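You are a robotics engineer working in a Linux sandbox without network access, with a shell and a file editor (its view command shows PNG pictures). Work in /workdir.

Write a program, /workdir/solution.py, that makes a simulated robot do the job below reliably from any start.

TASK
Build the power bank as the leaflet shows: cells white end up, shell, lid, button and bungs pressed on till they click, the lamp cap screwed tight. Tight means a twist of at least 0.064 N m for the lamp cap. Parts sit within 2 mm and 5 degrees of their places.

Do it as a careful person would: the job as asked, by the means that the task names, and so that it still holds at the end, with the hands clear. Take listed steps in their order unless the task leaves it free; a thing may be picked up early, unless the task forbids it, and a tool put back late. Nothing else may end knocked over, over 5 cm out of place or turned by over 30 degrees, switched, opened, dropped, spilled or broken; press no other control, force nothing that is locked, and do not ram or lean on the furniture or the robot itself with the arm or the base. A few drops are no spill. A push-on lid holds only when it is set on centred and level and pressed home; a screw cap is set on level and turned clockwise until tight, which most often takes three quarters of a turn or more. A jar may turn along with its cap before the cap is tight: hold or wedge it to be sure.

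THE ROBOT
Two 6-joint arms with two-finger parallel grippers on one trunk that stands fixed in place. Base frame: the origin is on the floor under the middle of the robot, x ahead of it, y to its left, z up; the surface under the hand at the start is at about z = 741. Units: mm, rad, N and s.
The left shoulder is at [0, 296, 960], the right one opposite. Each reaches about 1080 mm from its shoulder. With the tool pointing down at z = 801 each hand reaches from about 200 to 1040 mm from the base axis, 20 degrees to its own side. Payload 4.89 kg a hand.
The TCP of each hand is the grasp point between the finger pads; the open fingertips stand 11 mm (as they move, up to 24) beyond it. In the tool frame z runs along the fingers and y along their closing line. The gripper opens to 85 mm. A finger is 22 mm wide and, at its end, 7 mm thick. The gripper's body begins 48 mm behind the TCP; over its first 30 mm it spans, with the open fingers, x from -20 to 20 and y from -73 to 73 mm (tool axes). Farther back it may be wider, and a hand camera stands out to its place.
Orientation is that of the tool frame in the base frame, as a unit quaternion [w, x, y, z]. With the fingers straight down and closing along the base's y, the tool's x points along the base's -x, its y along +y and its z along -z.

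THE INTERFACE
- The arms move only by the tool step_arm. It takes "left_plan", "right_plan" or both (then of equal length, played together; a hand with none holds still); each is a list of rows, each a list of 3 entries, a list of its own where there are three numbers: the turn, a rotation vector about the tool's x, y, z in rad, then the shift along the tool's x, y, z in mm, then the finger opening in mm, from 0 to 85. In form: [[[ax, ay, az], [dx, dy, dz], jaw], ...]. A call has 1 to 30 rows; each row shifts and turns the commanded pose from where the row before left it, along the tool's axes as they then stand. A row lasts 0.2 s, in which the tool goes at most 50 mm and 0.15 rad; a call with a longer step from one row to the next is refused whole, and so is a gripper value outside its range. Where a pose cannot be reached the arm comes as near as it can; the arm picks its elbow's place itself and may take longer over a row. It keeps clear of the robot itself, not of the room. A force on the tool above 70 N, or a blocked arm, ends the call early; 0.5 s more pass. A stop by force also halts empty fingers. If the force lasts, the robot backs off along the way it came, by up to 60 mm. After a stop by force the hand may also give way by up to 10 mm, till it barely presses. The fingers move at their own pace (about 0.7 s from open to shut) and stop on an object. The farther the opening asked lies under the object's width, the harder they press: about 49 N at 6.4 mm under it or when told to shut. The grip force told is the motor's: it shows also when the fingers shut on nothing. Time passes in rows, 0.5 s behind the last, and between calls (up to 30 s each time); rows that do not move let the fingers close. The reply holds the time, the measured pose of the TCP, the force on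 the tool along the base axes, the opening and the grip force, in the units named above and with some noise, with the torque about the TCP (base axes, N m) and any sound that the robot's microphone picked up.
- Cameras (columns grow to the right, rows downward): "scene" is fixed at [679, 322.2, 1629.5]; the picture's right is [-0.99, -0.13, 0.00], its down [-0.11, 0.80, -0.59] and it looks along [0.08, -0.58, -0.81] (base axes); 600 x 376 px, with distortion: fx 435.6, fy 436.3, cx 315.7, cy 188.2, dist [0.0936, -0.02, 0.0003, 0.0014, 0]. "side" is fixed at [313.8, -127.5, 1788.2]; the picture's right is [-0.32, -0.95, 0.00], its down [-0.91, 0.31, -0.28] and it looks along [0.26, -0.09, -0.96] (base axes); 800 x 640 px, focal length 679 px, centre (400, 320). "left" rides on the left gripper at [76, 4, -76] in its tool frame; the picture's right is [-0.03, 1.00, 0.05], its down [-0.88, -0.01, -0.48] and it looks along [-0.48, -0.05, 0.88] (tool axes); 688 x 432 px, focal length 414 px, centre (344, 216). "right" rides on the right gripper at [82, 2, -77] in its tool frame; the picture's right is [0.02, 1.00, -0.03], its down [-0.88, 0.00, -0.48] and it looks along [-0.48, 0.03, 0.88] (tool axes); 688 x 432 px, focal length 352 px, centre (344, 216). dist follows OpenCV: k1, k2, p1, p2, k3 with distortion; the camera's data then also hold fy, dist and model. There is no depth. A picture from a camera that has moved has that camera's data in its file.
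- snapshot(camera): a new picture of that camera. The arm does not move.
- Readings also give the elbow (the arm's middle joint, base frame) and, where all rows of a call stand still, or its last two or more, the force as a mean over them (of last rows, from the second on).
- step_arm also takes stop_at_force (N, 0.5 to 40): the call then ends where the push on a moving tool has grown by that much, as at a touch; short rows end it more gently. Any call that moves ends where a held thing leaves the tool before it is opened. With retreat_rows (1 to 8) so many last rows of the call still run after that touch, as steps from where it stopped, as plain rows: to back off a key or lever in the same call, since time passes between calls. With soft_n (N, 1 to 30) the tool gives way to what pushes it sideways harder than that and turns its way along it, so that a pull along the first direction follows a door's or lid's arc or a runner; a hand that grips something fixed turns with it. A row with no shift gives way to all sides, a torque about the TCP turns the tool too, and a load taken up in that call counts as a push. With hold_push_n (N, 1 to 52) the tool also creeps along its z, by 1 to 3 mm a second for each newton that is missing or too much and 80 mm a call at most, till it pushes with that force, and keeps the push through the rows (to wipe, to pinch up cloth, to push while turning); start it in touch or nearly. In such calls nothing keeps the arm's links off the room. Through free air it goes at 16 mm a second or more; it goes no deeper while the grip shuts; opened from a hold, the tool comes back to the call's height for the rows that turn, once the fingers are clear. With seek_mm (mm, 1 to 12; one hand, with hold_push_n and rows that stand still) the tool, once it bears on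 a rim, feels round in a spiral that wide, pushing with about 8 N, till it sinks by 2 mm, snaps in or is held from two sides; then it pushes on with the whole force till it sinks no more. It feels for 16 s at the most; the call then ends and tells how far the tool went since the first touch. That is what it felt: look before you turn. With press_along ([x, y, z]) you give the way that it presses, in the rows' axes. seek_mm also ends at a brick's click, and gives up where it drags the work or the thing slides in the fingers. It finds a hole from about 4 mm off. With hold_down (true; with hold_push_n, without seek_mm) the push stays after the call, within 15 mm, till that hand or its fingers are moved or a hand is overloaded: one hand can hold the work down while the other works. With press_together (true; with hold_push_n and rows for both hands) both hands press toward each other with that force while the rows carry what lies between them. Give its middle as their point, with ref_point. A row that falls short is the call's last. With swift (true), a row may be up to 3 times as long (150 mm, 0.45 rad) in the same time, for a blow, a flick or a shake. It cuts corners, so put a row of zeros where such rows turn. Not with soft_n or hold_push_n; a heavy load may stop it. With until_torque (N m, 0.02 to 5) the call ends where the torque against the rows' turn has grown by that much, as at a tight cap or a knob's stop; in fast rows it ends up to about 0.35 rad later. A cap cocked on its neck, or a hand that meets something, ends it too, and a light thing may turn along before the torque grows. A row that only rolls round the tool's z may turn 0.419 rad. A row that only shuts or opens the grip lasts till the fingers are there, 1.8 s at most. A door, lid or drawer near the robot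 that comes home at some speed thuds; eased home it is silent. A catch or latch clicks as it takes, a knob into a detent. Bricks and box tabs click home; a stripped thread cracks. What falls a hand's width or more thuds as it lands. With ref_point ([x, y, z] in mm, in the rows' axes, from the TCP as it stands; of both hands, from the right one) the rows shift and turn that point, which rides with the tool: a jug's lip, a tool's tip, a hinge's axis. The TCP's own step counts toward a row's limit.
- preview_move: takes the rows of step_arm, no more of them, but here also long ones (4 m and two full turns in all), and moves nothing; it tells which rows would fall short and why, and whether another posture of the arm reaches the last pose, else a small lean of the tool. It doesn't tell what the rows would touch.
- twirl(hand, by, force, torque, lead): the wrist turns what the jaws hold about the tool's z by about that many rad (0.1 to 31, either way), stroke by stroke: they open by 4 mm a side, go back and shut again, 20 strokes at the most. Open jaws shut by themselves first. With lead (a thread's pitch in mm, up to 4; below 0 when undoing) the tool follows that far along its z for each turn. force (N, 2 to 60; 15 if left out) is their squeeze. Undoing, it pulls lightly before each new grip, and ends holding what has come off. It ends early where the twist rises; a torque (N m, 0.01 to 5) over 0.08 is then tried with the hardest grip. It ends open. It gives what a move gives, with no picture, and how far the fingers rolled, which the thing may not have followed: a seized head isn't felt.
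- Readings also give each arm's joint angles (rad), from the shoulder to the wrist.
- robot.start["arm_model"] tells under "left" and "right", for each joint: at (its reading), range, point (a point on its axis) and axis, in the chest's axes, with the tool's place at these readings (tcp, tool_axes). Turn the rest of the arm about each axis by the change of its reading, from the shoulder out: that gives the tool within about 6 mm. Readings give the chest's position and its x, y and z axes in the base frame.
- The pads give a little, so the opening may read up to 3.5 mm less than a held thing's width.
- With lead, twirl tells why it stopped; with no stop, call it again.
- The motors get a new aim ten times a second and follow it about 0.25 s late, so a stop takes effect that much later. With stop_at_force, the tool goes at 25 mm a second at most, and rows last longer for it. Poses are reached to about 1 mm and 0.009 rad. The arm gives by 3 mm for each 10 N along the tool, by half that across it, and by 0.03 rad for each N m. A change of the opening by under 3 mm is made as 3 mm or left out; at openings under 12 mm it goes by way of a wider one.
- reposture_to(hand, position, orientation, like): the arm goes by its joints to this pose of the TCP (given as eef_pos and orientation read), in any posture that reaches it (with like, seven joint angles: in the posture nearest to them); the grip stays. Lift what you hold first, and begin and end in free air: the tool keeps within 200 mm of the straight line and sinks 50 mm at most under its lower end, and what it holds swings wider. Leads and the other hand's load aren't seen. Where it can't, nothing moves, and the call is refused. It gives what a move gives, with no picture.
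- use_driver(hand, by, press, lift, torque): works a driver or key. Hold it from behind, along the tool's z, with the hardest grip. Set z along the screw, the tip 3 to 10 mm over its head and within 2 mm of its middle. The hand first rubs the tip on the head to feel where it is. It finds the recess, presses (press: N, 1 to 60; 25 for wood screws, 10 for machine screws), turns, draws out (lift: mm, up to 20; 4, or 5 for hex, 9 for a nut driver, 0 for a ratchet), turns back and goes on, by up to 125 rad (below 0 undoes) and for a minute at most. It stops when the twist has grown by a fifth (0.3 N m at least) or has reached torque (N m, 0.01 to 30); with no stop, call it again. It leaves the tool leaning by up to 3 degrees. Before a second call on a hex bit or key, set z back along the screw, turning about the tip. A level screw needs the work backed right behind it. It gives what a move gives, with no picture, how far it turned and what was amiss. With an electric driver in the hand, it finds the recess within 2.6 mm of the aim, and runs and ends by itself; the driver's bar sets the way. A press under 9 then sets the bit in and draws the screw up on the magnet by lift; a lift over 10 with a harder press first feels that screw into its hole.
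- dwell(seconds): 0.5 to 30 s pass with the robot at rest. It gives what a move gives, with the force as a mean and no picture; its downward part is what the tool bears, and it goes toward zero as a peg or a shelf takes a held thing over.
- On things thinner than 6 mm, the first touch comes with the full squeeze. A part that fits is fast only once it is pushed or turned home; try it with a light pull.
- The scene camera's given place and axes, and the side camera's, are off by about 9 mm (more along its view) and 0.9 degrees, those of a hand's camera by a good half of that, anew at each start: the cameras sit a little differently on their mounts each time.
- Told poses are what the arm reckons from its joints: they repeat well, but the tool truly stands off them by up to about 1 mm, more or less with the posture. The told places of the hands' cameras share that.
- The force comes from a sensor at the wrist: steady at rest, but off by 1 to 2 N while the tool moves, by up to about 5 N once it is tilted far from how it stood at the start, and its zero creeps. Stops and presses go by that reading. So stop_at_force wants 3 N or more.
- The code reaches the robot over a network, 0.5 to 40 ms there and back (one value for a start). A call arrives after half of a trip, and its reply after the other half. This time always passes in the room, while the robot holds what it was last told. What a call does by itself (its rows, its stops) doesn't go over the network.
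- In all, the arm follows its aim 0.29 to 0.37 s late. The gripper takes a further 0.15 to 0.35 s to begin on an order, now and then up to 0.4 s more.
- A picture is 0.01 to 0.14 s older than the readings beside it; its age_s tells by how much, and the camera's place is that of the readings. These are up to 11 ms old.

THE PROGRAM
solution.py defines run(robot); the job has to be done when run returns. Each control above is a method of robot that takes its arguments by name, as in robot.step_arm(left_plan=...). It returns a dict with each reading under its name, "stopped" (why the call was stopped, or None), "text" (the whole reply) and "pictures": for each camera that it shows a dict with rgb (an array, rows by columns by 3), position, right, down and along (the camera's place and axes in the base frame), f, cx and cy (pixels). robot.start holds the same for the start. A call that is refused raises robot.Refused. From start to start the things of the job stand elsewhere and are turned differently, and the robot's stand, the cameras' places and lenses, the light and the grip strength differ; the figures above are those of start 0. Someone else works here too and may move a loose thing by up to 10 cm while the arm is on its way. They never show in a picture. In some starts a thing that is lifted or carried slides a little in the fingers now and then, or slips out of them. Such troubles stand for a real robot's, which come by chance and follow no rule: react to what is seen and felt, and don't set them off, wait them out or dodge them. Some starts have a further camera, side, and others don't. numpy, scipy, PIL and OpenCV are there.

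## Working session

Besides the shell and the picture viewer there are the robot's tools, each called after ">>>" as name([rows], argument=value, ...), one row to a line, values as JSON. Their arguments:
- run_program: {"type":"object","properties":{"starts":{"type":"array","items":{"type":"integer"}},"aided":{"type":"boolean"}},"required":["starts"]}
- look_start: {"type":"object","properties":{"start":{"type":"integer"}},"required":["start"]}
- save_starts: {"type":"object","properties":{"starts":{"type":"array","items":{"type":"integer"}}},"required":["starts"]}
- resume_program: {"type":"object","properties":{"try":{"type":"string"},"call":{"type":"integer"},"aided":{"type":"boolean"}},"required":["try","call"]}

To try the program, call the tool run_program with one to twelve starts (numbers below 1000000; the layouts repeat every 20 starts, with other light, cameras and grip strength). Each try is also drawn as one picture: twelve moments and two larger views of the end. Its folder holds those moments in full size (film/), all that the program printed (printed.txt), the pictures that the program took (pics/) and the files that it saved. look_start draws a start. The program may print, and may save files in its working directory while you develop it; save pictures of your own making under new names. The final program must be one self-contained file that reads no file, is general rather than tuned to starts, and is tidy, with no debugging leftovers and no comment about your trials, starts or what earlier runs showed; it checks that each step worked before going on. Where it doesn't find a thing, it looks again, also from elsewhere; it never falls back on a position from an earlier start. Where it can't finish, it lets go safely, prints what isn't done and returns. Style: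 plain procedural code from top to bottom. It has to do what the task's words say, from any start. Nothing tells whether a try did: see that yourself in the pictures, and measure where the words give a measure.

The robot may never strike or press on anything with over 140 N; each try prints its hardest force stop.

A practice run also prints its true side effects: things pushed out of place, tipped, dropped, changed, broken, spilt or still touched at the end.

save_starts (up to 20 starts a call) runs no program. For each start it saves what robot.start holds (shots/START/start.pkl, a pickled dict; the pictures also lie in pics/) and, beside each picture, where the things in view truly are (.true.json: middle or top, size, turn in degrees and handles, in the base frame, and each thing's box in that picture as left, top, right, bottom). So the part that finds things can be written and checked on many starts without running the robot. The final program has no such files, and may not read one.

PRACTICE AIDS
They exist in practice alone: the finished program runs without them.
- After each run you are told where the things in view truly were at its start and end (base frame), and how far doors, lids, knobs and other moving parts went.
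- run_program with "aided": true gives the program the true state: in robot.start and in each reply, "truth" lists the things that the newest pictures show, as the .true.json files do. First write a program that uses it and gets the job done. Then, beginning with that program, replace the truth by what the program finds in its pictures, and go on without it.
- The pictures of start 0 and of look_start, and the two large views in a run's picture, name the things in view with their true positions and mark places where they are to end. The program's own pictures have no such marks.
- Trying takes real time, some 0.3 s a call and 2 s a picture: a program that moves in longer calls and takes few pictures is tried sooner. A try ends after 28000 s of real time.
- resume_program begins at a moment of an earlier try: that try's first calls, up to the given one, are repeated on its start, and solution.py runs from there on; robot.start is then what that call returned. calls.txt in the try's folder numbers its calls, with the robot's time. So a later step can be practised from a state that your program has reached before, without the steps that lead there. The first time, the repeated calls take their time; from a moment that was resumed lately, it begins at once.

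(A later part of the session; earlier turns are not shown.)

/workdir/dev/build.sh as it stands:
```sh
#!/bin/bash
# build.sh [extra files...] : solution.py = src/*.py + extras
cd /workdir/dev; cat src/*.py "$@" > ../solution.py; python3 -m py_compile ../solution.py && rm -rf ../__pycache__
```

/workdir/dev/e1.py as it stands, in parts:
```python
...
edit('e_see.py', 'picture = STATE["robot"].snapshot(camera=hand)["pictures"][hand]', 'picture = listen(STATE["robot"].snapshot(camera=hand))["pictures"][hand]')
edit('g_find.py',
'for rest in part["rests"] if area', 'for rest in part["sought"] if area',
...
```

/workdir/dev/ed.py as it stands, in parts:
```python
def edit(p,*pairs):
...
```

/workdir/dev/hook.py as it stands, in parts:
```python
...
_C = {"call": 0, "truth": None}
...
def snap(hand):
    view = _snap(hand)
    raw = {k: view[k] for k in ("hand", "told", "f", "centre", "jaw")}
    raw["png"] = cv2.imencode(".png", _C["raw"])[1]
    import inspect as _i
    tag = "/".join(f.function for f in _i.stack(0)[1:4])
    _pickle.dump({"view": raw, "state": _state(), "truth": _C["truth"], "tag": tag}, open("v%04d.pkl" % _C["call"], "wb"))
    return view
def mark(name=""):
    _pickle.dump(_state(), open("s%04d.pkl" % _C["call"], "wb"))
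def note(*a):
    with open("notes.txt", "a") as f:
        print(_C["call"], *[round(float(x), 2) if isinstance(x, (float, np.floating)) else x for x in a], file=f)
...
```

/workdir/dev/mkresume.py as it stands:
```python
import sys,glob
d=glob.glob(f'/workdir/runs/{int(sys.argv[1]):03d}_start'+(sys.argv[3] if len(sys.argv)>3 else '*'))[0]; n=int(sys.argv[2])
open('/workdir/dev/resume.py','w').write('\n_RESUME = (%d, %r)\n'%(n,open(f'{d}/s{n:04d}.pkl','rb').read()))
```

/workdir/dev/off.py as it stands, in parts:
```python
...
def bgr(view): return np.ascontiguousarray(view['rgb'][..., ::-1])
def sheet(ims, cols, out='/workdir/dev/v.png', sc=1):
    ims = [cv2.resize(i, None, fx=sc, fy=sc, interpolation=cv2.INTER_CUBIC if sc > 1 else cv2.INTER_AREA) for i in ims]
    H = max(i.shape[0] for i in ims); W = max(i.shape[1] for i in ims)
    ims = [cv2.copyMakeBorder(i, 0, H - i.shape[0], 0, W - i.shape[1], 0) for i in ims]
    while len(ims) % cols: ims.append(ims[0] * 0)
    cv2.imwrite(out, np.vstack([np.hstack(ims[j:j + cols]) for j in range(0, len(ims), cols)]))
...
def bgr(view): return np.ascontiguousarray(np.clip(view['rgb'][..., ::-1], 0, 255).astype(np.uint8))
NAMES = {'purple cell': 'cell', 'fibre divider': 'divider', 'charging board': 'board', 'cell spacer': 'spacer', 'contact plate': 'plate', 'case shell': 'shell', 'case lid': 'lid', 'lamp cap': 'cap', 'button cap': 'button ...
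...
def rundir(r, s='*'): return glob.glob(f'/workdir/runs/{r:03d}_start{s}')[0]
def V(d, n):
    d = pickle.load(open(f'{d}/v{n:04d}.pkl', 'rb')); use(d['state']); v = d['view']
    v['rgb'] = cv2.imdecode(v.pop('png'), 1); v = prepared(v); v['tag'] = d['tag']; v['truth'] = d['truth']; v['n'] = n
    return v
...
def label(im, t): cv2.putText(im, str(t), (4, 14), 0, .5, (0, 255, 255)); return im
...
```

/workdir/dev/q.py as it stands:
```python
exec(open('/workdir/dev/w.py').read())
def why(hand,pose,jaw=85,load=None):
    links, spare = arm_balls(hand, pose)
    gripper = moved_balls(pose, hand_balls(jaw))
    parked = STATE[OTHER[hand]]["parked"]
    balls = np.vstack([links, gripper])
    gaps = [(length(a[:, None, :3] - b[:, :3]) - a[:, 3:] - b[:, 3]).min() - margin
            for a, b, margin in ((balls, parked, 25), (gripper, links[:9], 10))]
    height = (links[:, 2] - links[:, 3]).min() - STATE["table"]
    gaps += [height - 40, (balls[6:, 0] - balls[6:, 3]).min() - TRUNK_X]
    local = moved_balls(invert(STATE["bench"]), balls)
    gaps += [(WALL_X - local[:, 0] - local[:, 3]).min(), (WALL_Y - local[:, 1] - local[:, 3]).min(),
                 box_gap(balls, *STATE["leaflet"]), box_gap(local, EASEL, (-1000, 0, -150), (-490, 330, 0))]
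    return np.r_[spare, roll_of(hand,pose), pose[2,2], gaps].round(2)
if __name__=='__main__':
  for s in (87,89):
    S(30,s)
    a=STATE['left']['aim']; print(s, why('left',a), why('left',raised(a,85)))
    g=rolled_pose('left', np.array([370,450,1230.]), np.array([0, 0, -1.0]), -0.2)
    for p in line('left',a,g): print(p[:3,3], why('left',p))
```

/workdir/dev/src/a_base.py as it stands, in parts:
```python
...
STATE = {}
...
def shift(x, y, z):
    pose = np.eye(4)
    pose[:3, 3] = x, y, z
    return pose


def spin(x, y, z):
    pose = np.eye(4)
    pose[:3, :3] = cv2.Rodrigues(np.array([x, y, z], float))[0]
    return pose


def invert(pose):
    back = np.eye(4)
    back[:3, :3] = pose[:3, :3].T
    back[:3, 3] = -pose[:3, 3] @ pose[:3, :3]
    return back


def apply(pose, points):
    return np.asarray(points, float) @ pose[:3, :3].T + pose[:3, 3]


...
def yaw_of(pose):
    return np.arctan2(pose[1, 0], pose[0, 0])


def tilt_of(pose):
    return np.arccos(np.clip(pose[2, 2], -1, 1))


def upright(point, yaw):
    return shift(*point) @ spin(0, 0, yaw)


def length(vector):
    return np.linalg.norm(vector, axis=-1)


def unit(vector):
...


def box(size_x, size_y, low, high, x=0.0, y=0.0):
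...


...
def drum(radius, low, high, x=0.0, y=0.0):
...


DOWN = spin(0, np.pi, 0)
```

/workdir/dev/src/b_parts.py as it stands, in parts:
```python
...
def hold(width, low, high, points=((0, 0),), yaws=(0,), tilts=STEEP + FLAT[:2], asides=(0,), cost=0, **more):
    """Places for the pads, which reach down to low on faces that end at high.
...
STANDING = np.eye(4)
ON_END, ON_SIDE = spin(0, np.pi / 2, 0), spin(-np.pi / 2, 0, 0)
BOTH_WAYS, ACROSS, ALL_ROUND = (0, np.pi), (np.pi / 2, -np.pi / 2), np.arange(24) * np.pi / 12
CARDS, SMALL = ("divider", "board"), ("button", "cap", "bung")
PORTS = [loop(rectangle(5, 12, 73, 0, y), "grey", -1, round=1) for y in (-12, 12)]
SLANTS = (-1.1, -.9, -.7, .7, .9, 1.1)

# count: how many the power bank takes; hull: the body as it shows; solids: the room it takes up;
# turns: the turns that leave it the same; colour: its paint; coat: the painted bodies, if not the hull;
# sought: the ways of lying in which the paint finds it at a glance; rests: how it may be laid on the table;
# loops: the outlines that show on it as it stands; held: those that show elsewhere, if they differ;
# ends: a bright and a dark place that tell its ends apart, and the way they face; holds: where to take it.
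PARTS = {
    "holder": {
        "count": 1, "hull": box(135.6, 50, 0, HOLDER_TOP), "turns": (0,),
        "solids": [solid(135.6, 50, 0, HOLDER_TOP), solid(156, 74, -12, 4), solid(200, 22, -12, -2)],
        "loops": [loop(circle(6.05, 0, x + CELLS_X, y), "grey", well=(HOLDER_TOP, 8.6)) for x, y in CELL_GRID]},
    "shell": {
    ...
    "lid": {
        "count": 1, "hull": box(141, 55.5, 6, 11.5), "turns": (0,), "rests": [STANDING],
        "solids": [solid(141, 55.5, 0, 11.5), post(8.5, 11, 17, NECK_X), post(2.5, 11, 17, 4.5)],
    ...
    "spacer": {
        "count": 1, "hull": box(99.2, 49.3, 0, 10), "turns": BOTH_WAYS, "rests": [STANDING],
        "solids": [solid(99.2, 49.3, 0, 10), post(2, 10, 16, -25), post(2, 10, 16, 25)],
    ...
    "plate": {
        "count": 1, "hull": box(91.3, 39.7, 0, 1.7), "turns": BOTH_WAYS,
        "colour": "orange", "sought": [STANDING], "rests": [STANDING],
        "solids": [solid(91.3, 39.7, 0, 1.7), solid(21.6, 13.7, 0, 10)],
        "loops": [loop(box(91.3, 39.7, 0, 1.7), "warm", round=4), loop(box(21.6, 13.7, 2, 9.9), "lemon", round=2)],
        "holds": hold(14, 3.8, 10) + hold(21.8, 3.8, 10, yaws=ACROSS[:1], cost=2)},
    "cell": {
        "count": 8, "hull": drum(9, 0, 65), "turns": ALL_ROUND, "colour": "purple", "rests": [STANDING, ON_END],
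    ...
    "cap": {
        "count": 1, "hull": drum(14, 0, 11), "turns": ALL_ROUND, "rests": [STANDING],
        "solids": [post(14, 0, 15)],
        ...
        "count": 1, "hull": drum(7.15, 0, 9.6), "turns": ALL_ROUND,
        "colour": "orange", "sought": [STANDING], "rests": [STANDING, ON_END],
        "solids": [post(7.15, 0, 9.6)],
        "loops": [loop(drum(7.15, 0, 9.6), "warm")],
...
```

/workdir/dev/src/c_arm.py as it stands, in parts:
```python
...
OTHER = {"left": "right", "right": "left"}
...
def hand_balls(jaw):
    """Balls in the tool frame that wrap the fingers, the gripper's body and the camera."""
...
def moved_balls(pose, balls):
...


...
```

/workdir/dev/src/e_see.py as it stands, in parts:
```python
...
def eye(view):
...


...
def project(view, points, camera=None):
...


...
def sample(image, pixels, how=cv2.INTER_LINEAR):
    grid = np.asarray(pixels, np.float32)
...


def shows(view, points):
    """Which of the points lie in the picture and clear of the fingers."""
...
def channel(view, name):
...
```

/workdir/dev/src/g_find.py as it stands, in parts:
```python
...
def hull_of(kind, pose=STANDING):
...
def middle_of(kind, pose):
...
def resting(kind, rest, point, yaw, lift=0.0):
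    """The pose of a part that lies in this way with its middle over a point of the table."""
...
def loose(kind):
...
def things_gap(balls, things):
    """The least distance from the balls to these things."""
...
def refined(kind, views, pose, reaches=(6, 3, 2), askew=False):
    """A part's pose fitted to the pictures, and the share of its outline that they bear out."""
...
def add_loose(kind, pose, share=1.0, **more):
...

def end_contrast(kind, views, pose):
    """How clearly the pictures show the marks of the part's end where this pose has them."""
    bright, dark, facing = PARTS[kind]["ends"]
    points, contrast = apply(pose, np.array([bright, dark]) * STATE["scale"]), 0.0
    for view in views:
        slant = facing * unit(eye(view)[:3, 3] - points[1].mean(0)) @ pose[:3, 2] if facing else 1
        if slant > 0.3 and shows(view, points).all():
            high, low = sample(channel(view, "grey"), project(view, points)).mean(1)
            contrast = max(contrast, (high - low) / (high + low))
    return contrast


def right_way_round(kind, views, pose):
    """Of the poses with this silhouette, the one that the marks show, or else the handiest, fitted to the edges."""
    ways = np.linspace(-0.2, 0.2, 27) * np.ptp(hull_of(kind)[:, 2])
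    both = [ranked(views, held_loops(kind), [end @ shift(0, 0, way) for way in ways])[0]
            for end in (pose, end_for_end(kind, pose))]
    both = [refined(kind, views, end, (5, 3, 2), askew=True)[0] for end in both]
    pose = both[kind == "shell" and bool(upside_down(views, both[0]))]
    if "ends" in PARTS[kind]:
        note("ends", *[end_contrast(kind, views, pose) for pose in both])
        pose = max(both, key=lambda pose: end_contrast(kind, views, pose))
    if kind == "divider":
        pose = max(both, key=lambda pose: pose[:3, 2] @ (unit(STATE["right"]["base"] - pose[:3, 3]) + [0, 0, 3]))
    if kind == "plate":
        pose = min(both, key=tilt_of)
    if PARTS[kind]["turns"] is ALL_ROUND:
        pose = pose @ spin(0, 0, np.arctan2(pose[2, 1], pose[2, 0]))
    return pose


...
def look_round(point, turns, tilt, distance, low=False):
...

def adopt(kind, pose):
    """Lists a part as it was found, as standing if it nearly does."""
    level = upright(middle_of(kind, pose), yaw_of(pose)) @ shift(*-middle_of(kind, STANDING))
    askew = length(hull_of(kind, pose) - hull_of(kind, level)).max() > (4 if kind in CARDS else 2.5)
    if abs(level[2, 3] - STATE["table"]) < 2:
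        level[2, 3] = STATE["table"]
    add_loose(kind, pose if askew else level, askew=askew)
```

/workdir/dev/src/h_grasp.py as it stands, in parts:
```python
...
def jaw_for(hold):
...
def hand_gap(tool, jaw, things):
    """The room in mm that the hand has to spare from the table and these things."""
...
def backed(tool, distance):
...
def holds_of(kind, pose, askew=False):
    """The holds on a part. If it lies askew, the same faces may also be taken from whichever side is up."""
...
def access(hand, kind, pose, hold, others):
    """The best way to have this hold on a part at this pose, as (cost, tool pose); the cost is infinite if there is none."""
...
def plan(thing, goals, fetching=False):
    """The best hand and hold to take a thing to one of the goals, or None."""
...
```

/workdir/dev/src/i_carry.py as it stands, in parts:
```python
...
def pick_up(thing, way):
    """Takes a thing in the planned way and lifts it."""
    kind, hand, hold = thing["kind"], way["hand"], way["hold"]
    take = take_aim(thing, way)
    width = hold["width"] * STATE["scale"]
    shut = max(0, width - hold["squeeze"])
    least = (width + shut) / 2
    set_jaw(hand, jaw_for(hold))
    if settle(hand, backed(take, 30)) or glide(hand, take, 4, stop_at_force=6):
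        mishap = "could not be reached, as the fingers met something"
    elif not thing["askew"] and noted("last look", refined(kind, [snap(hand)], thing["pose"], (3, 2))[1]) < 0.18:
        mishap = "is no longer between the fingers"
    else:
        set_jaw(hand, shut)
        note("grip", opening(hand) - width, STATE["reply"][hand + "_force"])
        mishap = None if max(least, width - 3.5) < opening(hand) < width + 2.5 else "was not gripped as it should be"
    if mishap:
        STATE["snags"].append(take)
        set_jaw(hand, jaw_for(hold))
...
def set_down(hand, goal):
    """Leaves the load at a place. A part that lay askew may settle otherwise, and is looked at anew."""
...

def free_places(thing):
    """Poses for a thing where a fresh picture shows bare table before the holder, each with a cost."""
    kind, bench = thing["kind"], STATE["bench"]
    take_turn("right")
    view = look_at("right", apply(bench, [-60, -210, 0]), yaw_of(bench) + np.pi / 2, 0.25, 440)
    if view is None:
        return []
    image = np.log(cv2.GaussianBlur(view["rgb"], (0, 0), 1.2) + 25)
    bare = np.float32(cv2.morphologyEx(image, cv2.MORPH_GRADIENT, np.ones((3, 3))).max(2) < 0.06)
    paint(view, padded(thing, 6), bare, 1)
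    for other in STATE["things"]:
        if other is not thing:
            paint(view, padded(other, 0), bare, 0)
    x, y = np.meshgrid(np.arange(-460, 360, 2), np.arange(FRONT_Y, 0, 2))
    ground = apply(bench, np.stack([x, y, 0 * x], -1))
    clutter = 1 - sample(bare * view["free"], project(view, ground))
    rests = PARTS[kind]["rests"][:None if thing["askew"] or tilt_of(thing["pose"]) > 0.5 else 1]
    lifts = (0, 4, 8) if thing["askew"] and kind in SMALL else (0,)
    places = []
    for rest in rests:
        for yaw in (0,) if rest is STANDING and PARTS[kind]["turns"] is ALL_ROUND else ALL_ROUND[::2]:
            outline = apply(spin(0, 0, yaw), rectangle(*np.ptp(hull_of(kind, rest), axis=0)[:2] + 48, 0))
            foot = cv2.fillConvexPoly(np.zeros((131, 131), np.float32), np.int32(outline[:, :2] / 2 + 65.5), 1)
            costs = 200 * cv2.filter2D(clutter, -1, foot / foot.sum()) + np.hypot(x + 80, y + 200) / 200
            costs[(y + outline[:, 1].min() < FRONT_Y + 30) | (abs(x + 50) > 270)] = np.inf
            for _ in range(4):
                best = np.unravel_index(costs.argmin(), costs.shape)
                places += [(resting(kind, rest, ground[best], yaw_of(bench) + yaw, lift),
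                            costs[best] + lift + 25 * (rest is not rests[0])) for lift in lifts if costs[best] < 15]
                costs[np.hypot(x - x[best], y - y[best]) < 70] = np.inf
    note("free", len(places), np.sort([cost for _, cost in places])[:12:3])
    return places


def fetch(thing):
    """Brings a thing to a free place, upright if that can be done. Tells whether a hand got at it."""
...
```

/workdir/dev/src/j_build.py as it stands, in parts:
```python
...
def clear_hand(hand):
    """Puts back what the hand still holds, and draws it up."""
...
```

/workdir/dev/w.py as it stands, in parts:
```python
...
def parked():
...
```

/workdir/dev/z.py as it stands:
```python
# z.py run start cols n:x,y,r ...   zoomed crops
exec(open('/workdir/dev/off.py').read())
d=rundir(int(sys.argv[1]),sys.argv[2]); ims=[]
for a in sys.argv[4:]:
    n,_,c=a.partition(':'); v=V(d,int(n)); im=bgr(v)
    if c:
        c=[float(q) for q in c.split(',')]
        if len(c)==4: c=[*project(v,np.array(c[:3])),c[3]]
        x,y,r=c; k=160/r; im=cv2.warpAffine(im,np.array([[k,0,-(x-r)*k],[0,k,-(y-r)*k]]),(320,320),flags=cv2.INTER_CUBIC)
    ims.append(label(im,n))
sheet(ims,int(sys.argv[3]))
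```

View /workdir/dev/v.png

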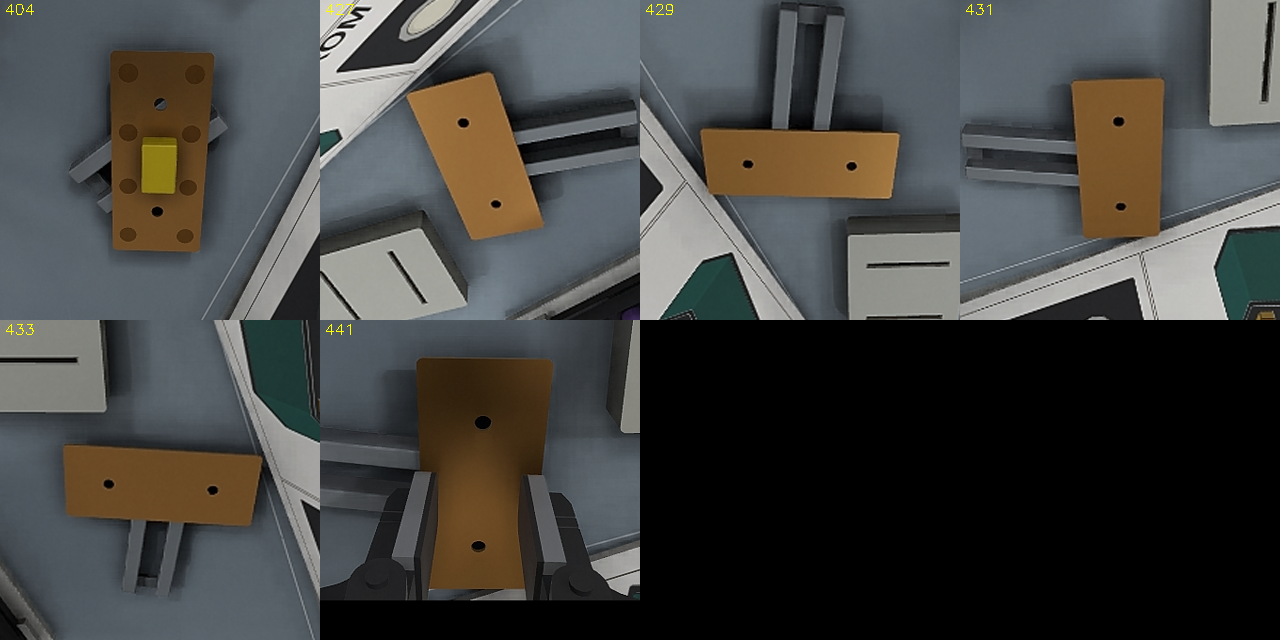

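```bash
cd /workdir/dev && for s in 101 102 104 105 106 107 109 110 111; do echo "== $s"; grep -E "TROUBLE|SLID|examined|pop|missing \['" ../runs/031_start$s/notes.txt | cut -c1-100; done; for f in $(grep -lE "^[0-9]+ in -(5\.0|4\.9|12\.[34])" ../runs/031_*/notes.txt); do echo $f; grep -E -B11 -A1 "^[0-9]+ in -(5\.0|4\.9|12\.[34])" $f | cut -c1-120; done
```

```text
== 101
219 in hand 0.94 1.0 [-0.   0.  11.7 -0. ] SLID
280 in hand 0.99 0.98 [-0.  -0.1 12.2  0. ] SLID
382 TROUBLE the spacer is no longer between the fingers None None
398 examined spacer 0.99 0.96 [-259.5 -193.9    0.7] 0.11
411 in hand 0.44 0.45 [-0.  -0.1  2.3  0. ] SLID
== 102
194 TROUBLE the cell slipped out of the fingers stopped in row 1 (right hand): the held thing left t
210 examined cell 0.63 0.83 [-209.5  -47.6    3.6] 0.33
444 in hand 0.74 1.0 [-0.6 -0.5 -0.9  0.9] SLID
508 TROUBLE the lid is not where it was seen None None
524 examined lid 0.92 0.92 [-213.4 -219.7   -1.3] 0.24
== 104
393 in hand 0.43 0.71 [-1.5  0.1  0.7  1.1] SLID
== 105
539 in hand 0.74 0.78 [ 0.  -0.3  3.9  0. ] SLID
== 106
== 107
28 missing ['cell', 'button'] True 0.93 738.75
40 missing ['button'] True 0.93 738.75
370 TROUBLE the spacer slipped out of the fingers stopped in row 19 (right hand): the held thing lef
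386 examined spacer 0.99 0.94 [-96.7 -78.8   0.3] 0.13
460 in hand 0.55 0.84 [-1.3 -0.5  0.2  0.9] SLID
567 TROUBLE the cap is no longer between the fingers None None
583 examined cap 0.97 0.91 [83.4 89.4  0.5] 0.15
== 109
406 in hand 0.24 0.77 [-2.2  0.4 11.3  0.5] SLID
== 110
417 in hand 0.94 0.96 [ 0.  -0.2 -1.7 -0. ] SLID
444 in hand 0.93 0.93 [-1.6 -0.1 -3.4 -0. ] SLID
456 in hand 1.0 1.0 [-5.6 -0.1  6.2 -0. ] SLID
== 111
304 TROUBLE the board is no longer between the fingers None None
319 examined board 0.64 0.27 [-172.2   67.8   64.3] 169.06
327 examined board 0.64 0.22 [-170.5   68.6   66.2] 168.68
../runs/031_start105/notes.txt
507 grip 0.13 [-1.6, 1.9, 1.5]
510 in hand 1.0 1.0 [-0.2  0.  -1.1  0. ] 
514 down 0 0 0.44 None
524 shell right 0 0 cost 0.79 share 0.84 [ 0.   3.  -0.2  0.  -0.  -0.3] z -0.17
535 last look 0.77
536 grip -0.12 [-0.4, -0.8, 1.3]
539 in hand 0.74 0.78 [ 0.  -0.3  3.9  0. ] SLID
545 down 0 0 -3.75 None
546 press 22 [-1.9, 0.3, 20.7] [ 0.43 -0.03  4.3 ] []
547 press 28 [-1.6, -0.3, 27.8] [-0.5  0.  -0.1] []
548 press 34 [0.7, 2.2, 32.7] [-0.1  0.4 -0.9] ['snap']
548 in -5.04
555 SEEN shell 0.77 [-0.2 -0.4 -0.4 -0.   0.  -0.6]
../runs/031_start109/notes.txt
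381 in hand 0.55 0.72 [-0.   0.5 -0.4 -0. ] 
386 down 0 0 -0.73 None
392 SEEN plate 0.88 [ 0.1 -0.1 -0.5  0.   0.   0.1]
396 shell right 0 0 cost 0.97 share 0.67 [ 0.1 -1.3 -0.9  0.   0.   0. ] z -0.48
402 last look 0.45
403 grip 0.02 [0.1, 0.3, 0.9]
406 in hand 0.24 0.77 [-2.2  0.4 11.3  0.5] SLID
414 down 0 0 -8.9 None
415 press 22 [-0.9, 1.5, 21.6] [ 0.05  0.32 -3.09] []
416 press 28 [-1.1, 2.5, 26.8] [-0.2 -0.3 -0.3] []
417 press 34 [4.1, 5.8, 32.3] [-0.1  0.7 -1. ] ['snap']
417 in -12.44
424 SEEN shell 0.64 [-0.5 -0.  -0.7  0.   0.   0. ]
```

```bash
cd /workdir/dev && awk '$1>=285 && $1<=385' ../runs/031_start111/notes.txt | cut -c1-120; python3 - <<'EOF'
exec(open('/workdir/dev/w.py').read())
d=rundir(31,111)
for n in (313,319):
    v=V(d,n); print([ (t['centre'],t['foot_top_z'],t['yaw']) for t in v['truth'] if 'board' in t['name']])
c=[t['centre'] for t in v['truth'] if 'board' in t['name']][0]
os.system('python3 z.py 31 111 4 '+' '.join(f'{n}:{c[0]},{c[1]},{c[2]},100' for n in (313,315,317,319)))
EOF
```

```text
288 SEEN divider 0.84 [-1.1  0.3 -1.1 -0.   0.7 -0.1]
292 board right 0.25 0 cost 3.19 share 1.0 [-0.1  0.3  0.   0.   0.   0.4] z 3.26
302 last look 0.0
304 TROUBLE the board is no longer between the fingers None None
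311 sighting board 0.94 [-176.72   70.81   41.49]
319 ends 0.06 0.29
319 examined board 0.64 0.27 [-172.2   67.8   64.3] 169.06
319 sighting board 0.43 [-186.54   70.54   24.  ]
327 ends 0.22 0.0
327 examined board 0.64 0.22 [-170.5   68.6   66.2] 168.68
327 sighting board 0.42 [-186.5    81.02   14.67]
339 sighting board 0.96 [-176.79   70.58   41.73]
339 sighting board 0.5 [-174.37   76.32   39.2 ]
339 sighting board 0.33 [-178.98   79.61   28.2 ]
351 sighting board 0.94 [-176.76   70.88   42.04]
351 sighting board 0.37 [-176.7    68.22   47.34]
351 sighting board 0.27 [-181.78   59.28   49.34]
357 board left -0.2 0 cost 6.88 share 1.0 [ 0.7  0.9 -0.1  0.   0.   0.3] z 3.74
361 last look 1.0
362 grip 0.17 [-0.1, -0.5, 0.9]
365 in hand 0.69 0.8 [-0.  -0.5 -0.   1.2] 
368 down 0 0 -1.24 None
374 SEEN board 0.44 [-0.1  0.1 -1.2  0.   3.4 -0. ]
381 spacer right 0 0 cost 1.05 share 0.94 [-0.4 -0.1 -0.4  0.   0.  -0.1] z -0.5
[([856.0, 123.0, 790.0], [752.0, 828.0], -114.0)]
[([856.0, 123.0, 790.0], [752.0, 828.0], -114.0)]
```

View /workdir/dev/v.png

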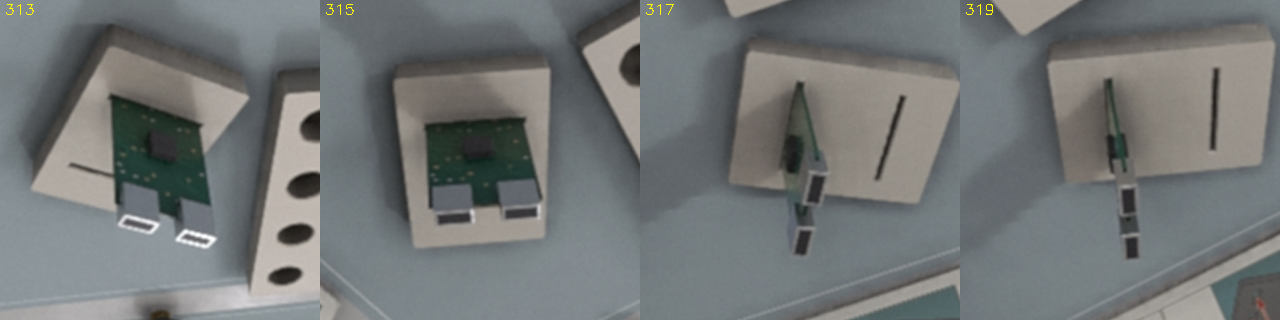

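```bash
cd /workdir/dev && python3 - <<'EOF'
from ed import edit
edit('b_parts.py',
'''# sought: the ways of lying in which the paint finds it at a glance; rests: how it may be laid on the table;
''','''# sought: the ways of lying in which the paint finds it at a glance; rests: how it may be laid on the table;
# leans: the slants from which it tips back onto its foot;
''',
'''"hull": box(141, 55.5, 6, 11.5), "turns": (0,), "rests": [STANDING],''','''"hull": box(141, 55.5, 6, 11.5), "turns": (0,), "rests": [STANDING], "leans": LEANS,''',
'''"hull": box(99.2, 49.3, 0, 10), "turns": BOTH_WAYS, "rests": [STANDING],''','''"hull": box(99.2, 49.3, 0, 10), "turns": BOTH_WAYS, "rests": [STANDING], "leans": LEANS,''',
'''        "count": 1, "hull": box(91.3, 39.7, 0, 1.7), "turns": BOTH_WAYS,
        "colour": "orange", "sought": [STANDING], "rests": [STANDING],
''','''        "count": 1, "hull": np.vstack([box(91.3, 39.7, 0, 1.7), box(21.6, 13.7, 2, 9.9)]), "turns": BOTH_WAYS,
        "colour": "orange", "coat": [box(91.3, 39.7, 0, 1.7)], "sought": [STANDING], "rests": [STANDING], "leans": LEANS,
''',
'''hold(21.8, 3.8, 10, yaws=ACROSS[:1], cost=2)},''','''hold(21.8, 3.8, 10, yaws=ACROSS[:1], cost=2)
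        + hold(39.7, 0, 1.7, [(-34, 0), (0, 0), (34, 0)], tilts=(0,), cost=12, squeeze=4, fetch=True)},''',
'''"hull": drum(14, 0, 11), "turns": ALL_ROUND, "rests": [STANDING],''','''"hull": drum(14, 0, 11), "turns": ALL_ROUND, "rests": [STANDING, ON_END], "leans": (.4, .7),''',
'''        "colour": "orange", "sought": [STANDING], "rests": [STANDING, ON_END],
''','''        "colour": "orange", "sought": [STANDING], "rests": [STANDING, ON_END], "leans": (.3, .55),
''',
'''SLANTS = (-1.1, -.9, -.7, .7, .9, 1.1)
''','''SLANTS, LEANS = (-1.1, -.9, -.7, .7, .9, 1.1), (-1.3, -1.1, -.5, .5, 1.1, 1.3)
''')
edit('i_carry.py',
('    rests = PARTS[kind]["rests"]','            outline = apply('),'''    rests = PARTS[kind]["rests"][:None if thing["askew"] or tilt_of(thing["pose"]) > 0.5 else 1]
    places = []
    for rest in rests:
        for yaw in (0,) if PARTS[kind]["turns"] is ALL_ROUND and not thing["askew"] else ALL_ROUND[::2]:
''',
('                places += [(resting(kind','                costs[np.hypot(x - x[best]'),'''                if costs[best] < 15:
                    place = resting(kind, rest, ground[best], yaw_of(bench) + yaw)
                    places += [(pose, costs[best] + cost + 25 * (rest is not rests[0]))
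                               for pose, cost in (releases(kind, place) if thing["askew"] else [(place, 0)])]
''',
'''def free_places(thing):''','''def releases(kind, place):
    """The poses from which a part settles into this place when it is let go, each with a cost."""
    poses = [(shift(0, 0, lift) @ place, lift) for lift in ((0, 4, 8) if kind in SMALL else (0,))]
    for lean in PARTS[kind].get("leans", ()) if tilt_of(place) < 0.1 else ():
        edge = shift(np.sign(lean) * hull_of(kind)[:, 0].max(), 0, 0)
        poses.append((place @ edge @ spin(0, lean, 0) @ invert(edge), 10 * abs(lean)))
    return poses


def free_places(thing):''',
'''refined(kind, [snap(hand)], thing["pose"], (3, 2))[1])''','''refined(kind, [snap(hand)], thing["pose"], (3, 2), kind in CARDS)[1])''')
edit('g_find.py',
('def end_contrast(','def right_way_round('),'''def end_contrast(kind, views, pose):
    """How clearly the marks of the part's end show where this pose has them; below 0 if they should and do not."""
    bright, dark, facing = PARTS[kind]["ends"]
    points, contrasts = apply(pose, np.array([bright, dark]) * STATE["scale"]), []
    for view in views:
        slant = facing * unit(eye(view)[:3, 3] - points[1].mean(0)) @ pose[:3, 2] if facing else 1
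        if slant > 0.3 and shows(view, points).all():
            high, low = sample(channel(view, "grey"), project(view, points)).mean(1)
            contrasts.append((high - low) / (high + low) - 0.1)
    return max(contrasts, default=0.0)


''',
('def adopt(',''),'''def adopt(kind, pose):
    """Lists a part as it was found, as lying square on a face if it nearly does."""
    middle, axis = shift(*middle_of(kind, pose)), pose[:3, np.abs(pose[2, :3]).argmax()]
    square = middle @ spin(*np.cross(axis, [0, 0, np.sign(axis[2])])) @ invert(middle) @ pose
    if length(hull_of(kind, pose) - hull_of(kind, square)).max() < (4 if kind in CARDS else 2.5):
        pose = square
    askew = tilt_of(pose) > 0.02
    if not askew and abs(pose[2, 3] - STATE["table"]) < 2:
        pose[2, 3] = STATE["table"]
    add_loose(kind, pose if askew else upright(pose[:3, 3], yaw_of(pose)), askew=askew)


''')
EOF
python3 - <<'EOF'
exec(open('/workdir/dev/w.py').read())
v=V(rundir(31,114),433); print([t for t in v['truth'] if 'plate' in t['name']])
EOF
cat t3.py | head -50; ls ../runs/031_start104/s00*
```

```text
[{'name': 'contact plate', 'centre': [805.0, -295.0, 755.0], 'size': [91.0, 39.0, 10.0], 'yaw': -35.0, 'tilt': 177, 'foot_top_z': [749.0, 761.0]}]

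def examine_views(hand, middle):
    for yaw, tilt in ((2.2, 0.3), (0.9, 0.0), (-0.7, 0.0), (-2.2, 0.3)):
        look_at(hand, middle, heading_to(hand, middle) + yaw, tilt - 0.2, 210)
def build():
    rng = np.random.default_rng(int(STATE["table"] * 1000))
    bench = STATE["bench"]
    places = [(x, y) for y in (-170, -250) for x in (-240, -150, -60, 30, 120)]
    for kind, (x, y) in zip(("cell", "divider", "board", "bung", "cap", "plate", "bung", "spacer", "button", "lid"), places):
        try:
            thing = loose(kind)[0]
            others = [o for o in STATE["things"] if o is not thing]
            over = rng.random() < 0.6 and kind not in CARDS or kind in ("plate", "spacer", "lid")
            best = None
            for h in PARTS[kind]["holds"]:
                c, take = access("right", kind, thing["pose"], h, others)
                c += 30 * abs(h["tilt"] - (0.75 if over else 0))
                if take is not None and (best is None or c < best["cost"]):
                    best = {"cost": c, "hand": "right", "hold": h, "take": take}
            if best is None: continue
            pick_up(thing, best)
            point = apply(bench, [x, y, 95])
            along = unit(apply(bench, [0.3, 1, -0.1]) - bench[:3, 3])
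            goals = [rolled_pose("right", point, along, r) for r in np.arange(-2.9, 2.9, 0.1)]
            goals = [g for g in goals if abs(g[2, 1]) < 0.15]
            goal = min(goals, key=lambda g: (g @ STATE["right"]["load"]["grip"])[2, 2] if over else -g[2, 0])
            goal = raised(goal, STATE["right"]["jaw"], load_balls("right"))
            travel("right", goal)
            goal = shift(0, 0, -25) @ goal
            glide("right", goal, 10)
            STATE["right"]["load"] = None
            set_jaw("right", 85)
            note("dropped", kind, over, goal[2, 3] - STATE["table"])
            STATE["tag"] = kind
            for yaw in (0.9, -0.9):
                look_at("right", apply(bench, [x, y, 20]), yaw, 0.2, 330)
            examine_views("right", apply(bench, [x, y + 15, 10]))
            mark()
        except Trouble as t:
            print(t); STATE["right"]["load"] = None; clear_hands()
    park("right")
../runs/031_start104/s0041.pkl
../runs/031_start104/s0072.pkl
../runs/031_start104/s0095.pkl
```

```bash
cd /workdir/dev && cat > t4.py <<'EOF'

def overturn(kind):
    thing = loose(kind)[0]
    places = sorted(free_places(thing), key=lambda p: p[1])
    thing["askew"] = True
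    goals = []
    for place, cost in places:
        for yaw in ALL_ROUND[::2] if kind in SMALL else (0,):
            for lean in (-1.2, 1.2) if kind not in SMALL else (0.6, 0.9, 1.1, 1.3, 1.57):
                for lift in (0,) if kind not in SMALL else (0, 10, 20, 35):
                    goals.append((resting(kind, spin(0, lean, 0) @ DOWN, place[:3, 3], yaw_of(place) + yaw, lift), cost + lift * _LIFT + 30 * abs(lean)))
    way = plan(thing, goals, True)
    note("overturn", kind, way and (way["cost"], way["hold"]["tilt"], way["hold"]["point"], tilt_of(way["goal"])))
    if way:
        pick_up(thing, way)
        set_down(way["hand"], way["goal"])
    else:
        thing["askew"] = False
    return way
def resumed():
    for kind in _KINDS:
        try:
            if not loose(kind)[0]["fetched"]: fetch(loose(kind)[0])
            way = overturn(kind)
            if way:
                mark()
                point = np.r_[middle_of(kind, way["goal"])[:2], STATE["table"] + 20]
                look_round(point, (1.1, 0, -1.1), 0.2, 360)
                t = [t for t in _C["truth"] if kind in t["name"] and (kind != "cap" or "lamp" in t["name"])][0]
                note("TRUE", t)
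                look_round(np.array(t["centre"]), (2.3, 0.8, -0.8, -2.3), -0.3, 190 + length(np.ptp(hull_of(kind), axis=0)), low=True)
        except Trouble as t:
            print(t)
            for h in OTHER: clear_hand(h)
    mark()
EOF
python3 mkresume.py 31 41 104 && echo '_KINDS=("lid","plate","spacer","cap"); _LIFT=0.1' >> resume.py && ./build.sh t4.py hook.py resume.py
```

```text
(no output)
```

>>> resume_program(try="031_start104", call=41, aided=true)

```text
start 104: the program ran to its end; ended at 385 s after 147 calls; force stops 0; side effects: none; picture: runs/033_start104/film.png
truly, at the start (base frame, mm): purple cell middle [702.0, 195.0, 765.0], turned 48.0 degrees; purple cell middle [816.0, 47.0, 765.0], turned 61.0 degrees; purple cell middle [553.0, 37.0, 769.0], turned 29.0 degrees; purple cell middle [748.0, 104.0, 765.0], turned -115.0 degrees; purple cell middle [543.0, -3.0, 769.0], turned 179.0 degrees; purple cell middle [584.0, -13.0, 769.0], turned -139.0 degrees; purple cell middle [585.0, -202.0, 765.0], turned 175.0 degrees; purple cell middle [748.0, -178.0, 765.0], turned -99.0 degrees; fibre divider middle [710.0, 27.0, 768.0], turned -90.0 degrees; charging board middle [710.0, -18.0, 773.0], turned -90.0 degrees; cell spacer middle [540.0, -275.0, 740.0], turned -4.0 degrees; contact plate middle [820.0, -119.0, 747.0], turned 80.0 degrees; case shell middle [800.0, -462.0, 773.0], turned -97.0 degrees; case lid middle [860.0, 145.0, 740.0], turned 17.0 degrees; lamp cap middle [632.0, -356.0, 740.0], turned -64.0 degrees; button cap middle [578.0, -551.0, 737.0], turned -121.0 degrees
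truly, at the end (base frame, mm): purple cell middle [702.0, 195.0, 765.0], turned 48.0 degrees; purple cell middle [816.0, 47.0, 765.0], turned 61.0 degrees; purple cell middle [553.0, 37.0, 769.0], turned 29.0 degrees; purple cell middle [748.0, 104.0, 765.0], turned -115.0 degrees; purple cell middle [543.0, -3.0, 769.0], turned 179.0 degrees; purple cell middle [584.0, -13.0, 769.0], turned -139.0 degrees; purple cell middle [585.0, -202.0, 765.0], turned 175.0 degrees; purple cell middle [748.0, -178.0, 765.0], turned -99.0 degrees; fibre divider middle [710.0, 27.0, 768.0], turned -90.0 degrees; charging board middle [710.0, -18.0, 773.0], turned -90.0 degrees; cell spacer middle [460.0, -237.0, 740.0], turned -2.0 degrees; contact plate middle [433.0, 20.0, 737.0], turned 28.0 degrees; case shell middle [800.0, -462.0, 773.0], turned -97.0 degrees; case lid middle [456.0, -110.0, 740.0], turned -32.0 degrees; lamp cap middle [544.0, -320.0, 740.0], turned -125.0 degrees; button cap middle [578.0, -551.0, 737.0], turned -121.0 degrees
```

```bash
cd /workdir/dev && grep -vE "free|last look" ../runs/033_start104/notes.txt | cut -c1-170; cat > zt.py <<'EOF'
# zt.py run start r name:n,n,n ... crops centred on the truth
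exec(open('/workdir/dev/w.py').read())
d=rundir(int(sys.argv[1]),sys.argv[2]); ims=[]
for a in sys.argv[4:]:
    k,ns=a.split(':')
    for n in ns.split(','):
        v=V(d,int(n)); t=[t for t in v['truth'] if NAMES.get(t['name'])==k]
        t=max(t,key=lambda t:t.get('tilt',0)); x,y=project(v,np.array(t['centre']))
        r=0.62*max(max(t['size']),40)*v['f']/length(eye(v)[:3,3]-t['centre']); q=160/r
        ims.append(label(cv2.warpAffine(bgr(v),np.array([[q,0,-(x-r)*q],[0,q,-(y-r)*q]]),(320,320),flags=cv2.INTER_CUBIC),f"{n} {t.get('tilt')}"))
sheet(ims,int(sys.argv[3]))
EOF
```

```text
50 lid left 0 0 cost 3.38 share 0.8 [ 1.4 -1.1 -0.7  0.   0.  -0.2] z -1.27
58 grip -0.01 [0.2, 0.1, 1.5]
61 in hand 0.61 0.87 [ 0.3 -0.1  0.3  0.2] 
70 down 0 0 -1.24 None
75 overturn lid None
81 plate right 0 0 cost 1.32 share 0.98 [-0.2 -0.7 -0.4  0.   0.  -0.1] z 10.54
89 grip 0.09 [1.0, -0.1, 0.8]
92 in hand 0.97 0.97 [-0.   0.1  0.2 -0. ] 
96 down 0 0 0.14 None
100 overturn plate None
106 spacer right 0 0 cost 1.42 share 0.75 [-1.  -0.   0.7  0.   0.  -0. ] z -0.44
114 grip -0.18 [0.2, -0.5, 0.3]
117 in hand 0.53 0.6 [-0.   0.2  0.   0. ] 
122 down 0 0 -0.52 None
126 overturn spacer None
132 cap right 0 0 cost 1.61 share 1.0 [ 0.9 -0.1  0.3  0.   0.   0. ] z -0.41
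144 grip 0.19 [0.5, -0.2, 0.8]
148 in hand 0.65 0.61 [-0.   0.2 -0.2  0. ] 
151 down 0 0 -0.11 None
155 overturn cap (np.float64(54.495705430368), -0.57, (np.float64(-0.0), np.float64(-0.0)), np.float64(1.5715926535897933))
159 cap right -0.57 0 cost 54.5 share 0.84 [-0.7  0.3  0.1  0.2  0.6  5.2] z 0.12
163 grip 0.19 [1.4, 1.5, 2.6]
166 in hand 0.67 0.66 [-0.1  0.3 -0.  -0. ] 
171 down 0 0 -7.49 None
179 TRUE {'name': 'lamp cap', 'centre': [544.0, -320.0, 740.0], 'size': [29.0, 29.0, 16.0], 'yaw': -125.0, 'tilt': 180, 'foot_top_z': [732.0, 747.0]}
```

```bash
cd /workdir/dev && python3 zt.py 33 104 4 cap:130,132,166,177,181,183,185,187 && cat > p8.py <<'EOF'
exec(open('/workdir/dev/q.py').read().split("if __name__")[0])
d=rundir(33,104); v=V(d,75); parked()
kind='lid'; th=loose(kind)[0]; others=[o for o in STATE['things'] if o is not th]
for h in holds_of(kind,th['pose'],True):
    if h['tilt'] in (1.0,-.75,-.57) and h['aside']==0 and abs(h['point'][0])>30:
        tool=th['pose']@h['grip']; jaw=jaw_for(h)
        sweep = np.vstack([moved_balls(backed(tool, back), hand_balls(jaw)) for back in range(0, 16, 3)])
        print(h['point'],h['yaw'],h['tilt'],h['low'],round(access('right',kind,th['pose'],h,others)[0],1),'room',why('right',tool,jaw)[:7],'gap',round(hand_gap(tool,jaw,others),1),'own',round(things_gap(sweep,[th]),1))
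EOF
python3 p8.py | sed 's/np.float64//g'
```

```text
Traceback (most recent call last):
  File "/workdir/dev/zt.py", line 7, in <module>
    v=V(d,int(n)); t=[t for t in v['truth'] if NAMES.get(t['name'])==k]
  File "<string>", line 53, in V
FileNotFoundError: [Errno 2] No such file or directory: '/workdir/runs/033_start104/v0181.pkl'
python3.13: can't open file '/workdir/dev/p8.py': [Errno 2] No such file or directory
```

View /workdir/dev/v.png

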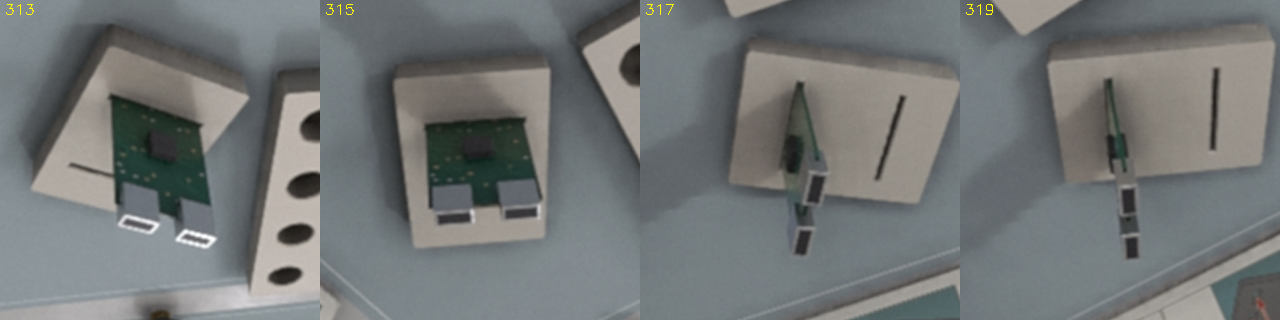

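```bash
cd /workdir/dev && python3 zt.py 33 104 4 cap:130,132,166,177,182,184,186,188; cat > p8.py <<'EOF'
exec(open('/workdir/dev/q.py').read().split("if __name__")[0])
d=rundir(33,104); v=V(d,75); parked()
kind='lid'; th=loose(kind)[0]; others=[o for o in STATE['things'] if o is not th]
for h in holds_of(kind,th['pose'],True):
    if h['tilt'] in (1.0,-.75,-.57) and h['aside']==0 and abs(h['point'][0])>30:
        tool=th['pose']@h['grip']; jaw=jaw_for(h)
        sweep = np.vstack([moved_balls(backed(tool, back), hand_balls(jaw)) for back in range(0, 16, 3)])
        print(h['point'],h['yaw'],h['tilt'],h['low'],round(access('right',kind,th['pose'],h,others)[0],1),'room',why('right',tool,jaw)[:7],'gap',round(hand_gap(tool,jaw,others),1),'own',round(things_gap(sweep,[th]),1))
EOF
python3 p8.py | sed 's/np.float64//g'
```

```text
((-40.0), (-0.0)) 0 1.0 7.5 0.8 room [304.64   0.43  -0.54 412.22  57.85  16.46 243.82] gap 12.7 own 4.5
((-40.0), (-0.0)) 0 -0.57 7.5 1.5 room [154.58   1.24  -0.84 254.99  44.73  62.01  37.37] gap 13.3 own 4.7
((-40.0), (-0.0)) 0 -0.75 7.5 inf room [158.37   1.3   -0.73 232.48  35.73  45.71  10.86] gap -9.9 own 4.6
((-40.0), (-0.0)) 3.141592653589793 1.0 7.5 inf room [171.67  -1.77  -0.54 203.49  24.82  16.46 -19.23] gap 12.7 own 4.5
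((-40.0), (-0.0)) 3.141592653589793 -0.57 7.5 0.7 room [235.01  -2.42  -0.84 356.38  57.84  62.01 238.48] gap 13.3 own 4.7
((-40.0), (-0.0)) 3.141592653589793 -0.75 7.5 inf room [262.42  -2.53  -0.73 377.6   57.84  45.71 240.49] gap -9.9 own 1.0
((40.0), (4.898587196589413e-15)) 0 1.0 7.5 inf room [171.67  -1.77  -0.54 203.49  24.82  16.46 -19.23] gap 12.7 own 4.5
((40.0), (4.898587196589413e-15)) 0 -0.57 7.5 0.7 room [235.01  -2.42  -0.84 356.38  57.84  62.01 238.48] gap 13.3 own 4.7
((40.0), (4.898587196589413e-15)) 0 -0.75 7.5 inf room [262.42  -2.53  -0.73 377.6   57.84  45.71 240.49] gap -9.9 own 1.0
((40.0), (4.898587196589413e-15)) 3.141592653589793 1.0 7.5 0.8 room [304.64   0.43  -0.54 412.22  57.85  16.46 243.82] gap 12.7 own 4.5
((40.0), (4.898587196589413e-15)) 3.141592653589793 -0.57 7.5 1.5 room [154.58   1.24  -0.84 254.99  44.73  62.01  37.37] gap 13.3 own 4.7
((40.0), (4.898587196589413e-15)) 3.141592653589793 -0.75 7.5 inf room [158.37   1.3   -0.73 232.48  35.73  45.71  10.86] gap -9.9 own 4.6
((40.0), (-0.0)) 0 1.0 7.5 inf room [256.82   0.37  -0.54 454.67  57.84  16.46 313.15] gap -18.3 own 4.5
((40.0), (-0.0)) 0 -0.57 7.5 0.3 room [164.05   1.05  -0.84 287.43  46.6   62.01  98.6 ] gap 13.3 own 4.7
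((40.0), (-0.0)) 0 -0.75 7.5 inf room [163.91   1.08  -0.73 269.34  37.8   45.71  71.9 ] gap -9.9 own 1.0
((40.0), (-0.0)) 3.141592653589793 1.0 7.5 inf room [177.1   -2.07  -0.54 249.49  26.75  16.46  42.69] gap 12.7 own 4.5
((40.0), (-0.0)) 3.141592653589793 -0.57 7.5 inf room [282.17  -2.52  -0.84 391.46  57.84  62.01 307.81] gap -28.6 own 4.7
((40.0), (-0.0)) 3.141592653589793 -0.75 7.5 inf room [303.03  -2.62  -0.73 416.01  57.84  45.71 309.82] gap -22.4 own 4.6
((-40.0), (-4.898587196589413e-15)) 0 1.0 7.5 inf room [177.1   -2.07  -0.54 249.49  26.75  16.46  42.69] gap 12.7 own 4.5
((-40.0), (-4.898587196589413e-15)) 0 -0.57 7.5 inf room [282.17  -2.52  -0.84 391.46  57.84  62.01 307.81] gap -28.6 own 4.7
((-40.0), (-4.898587196589413e-15)) 0 -0.75 7.5 inf room [303.03  -2.62  -0.73 416.01  57.84  45.71 309.82] gap -22.4 own 4.6
((-40.0), (-4.898587196589413e-15)) 3.141592653589793 1.0 7.5 inf room [256.82   0.37  -0.54 454.67  57.84  16.46 313.15] gap -18.3 own 4.5
((-40.0), (-4.898587196589413e-15)) 3.141592653589793 -0.57 7.5 0.3 room [164.05   1.05  -0.84 287.43  46.6   62.01  98.6 ] gap 13.3 own 4.7
((-40.0), (-4.898587196589413e-15)) 3.141592653589793 -0.75 7.5 inf room [163.91   1.08  -0.73 269.34  37.8   45.71  71.9 ] gap -9.9 own 1.0
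```

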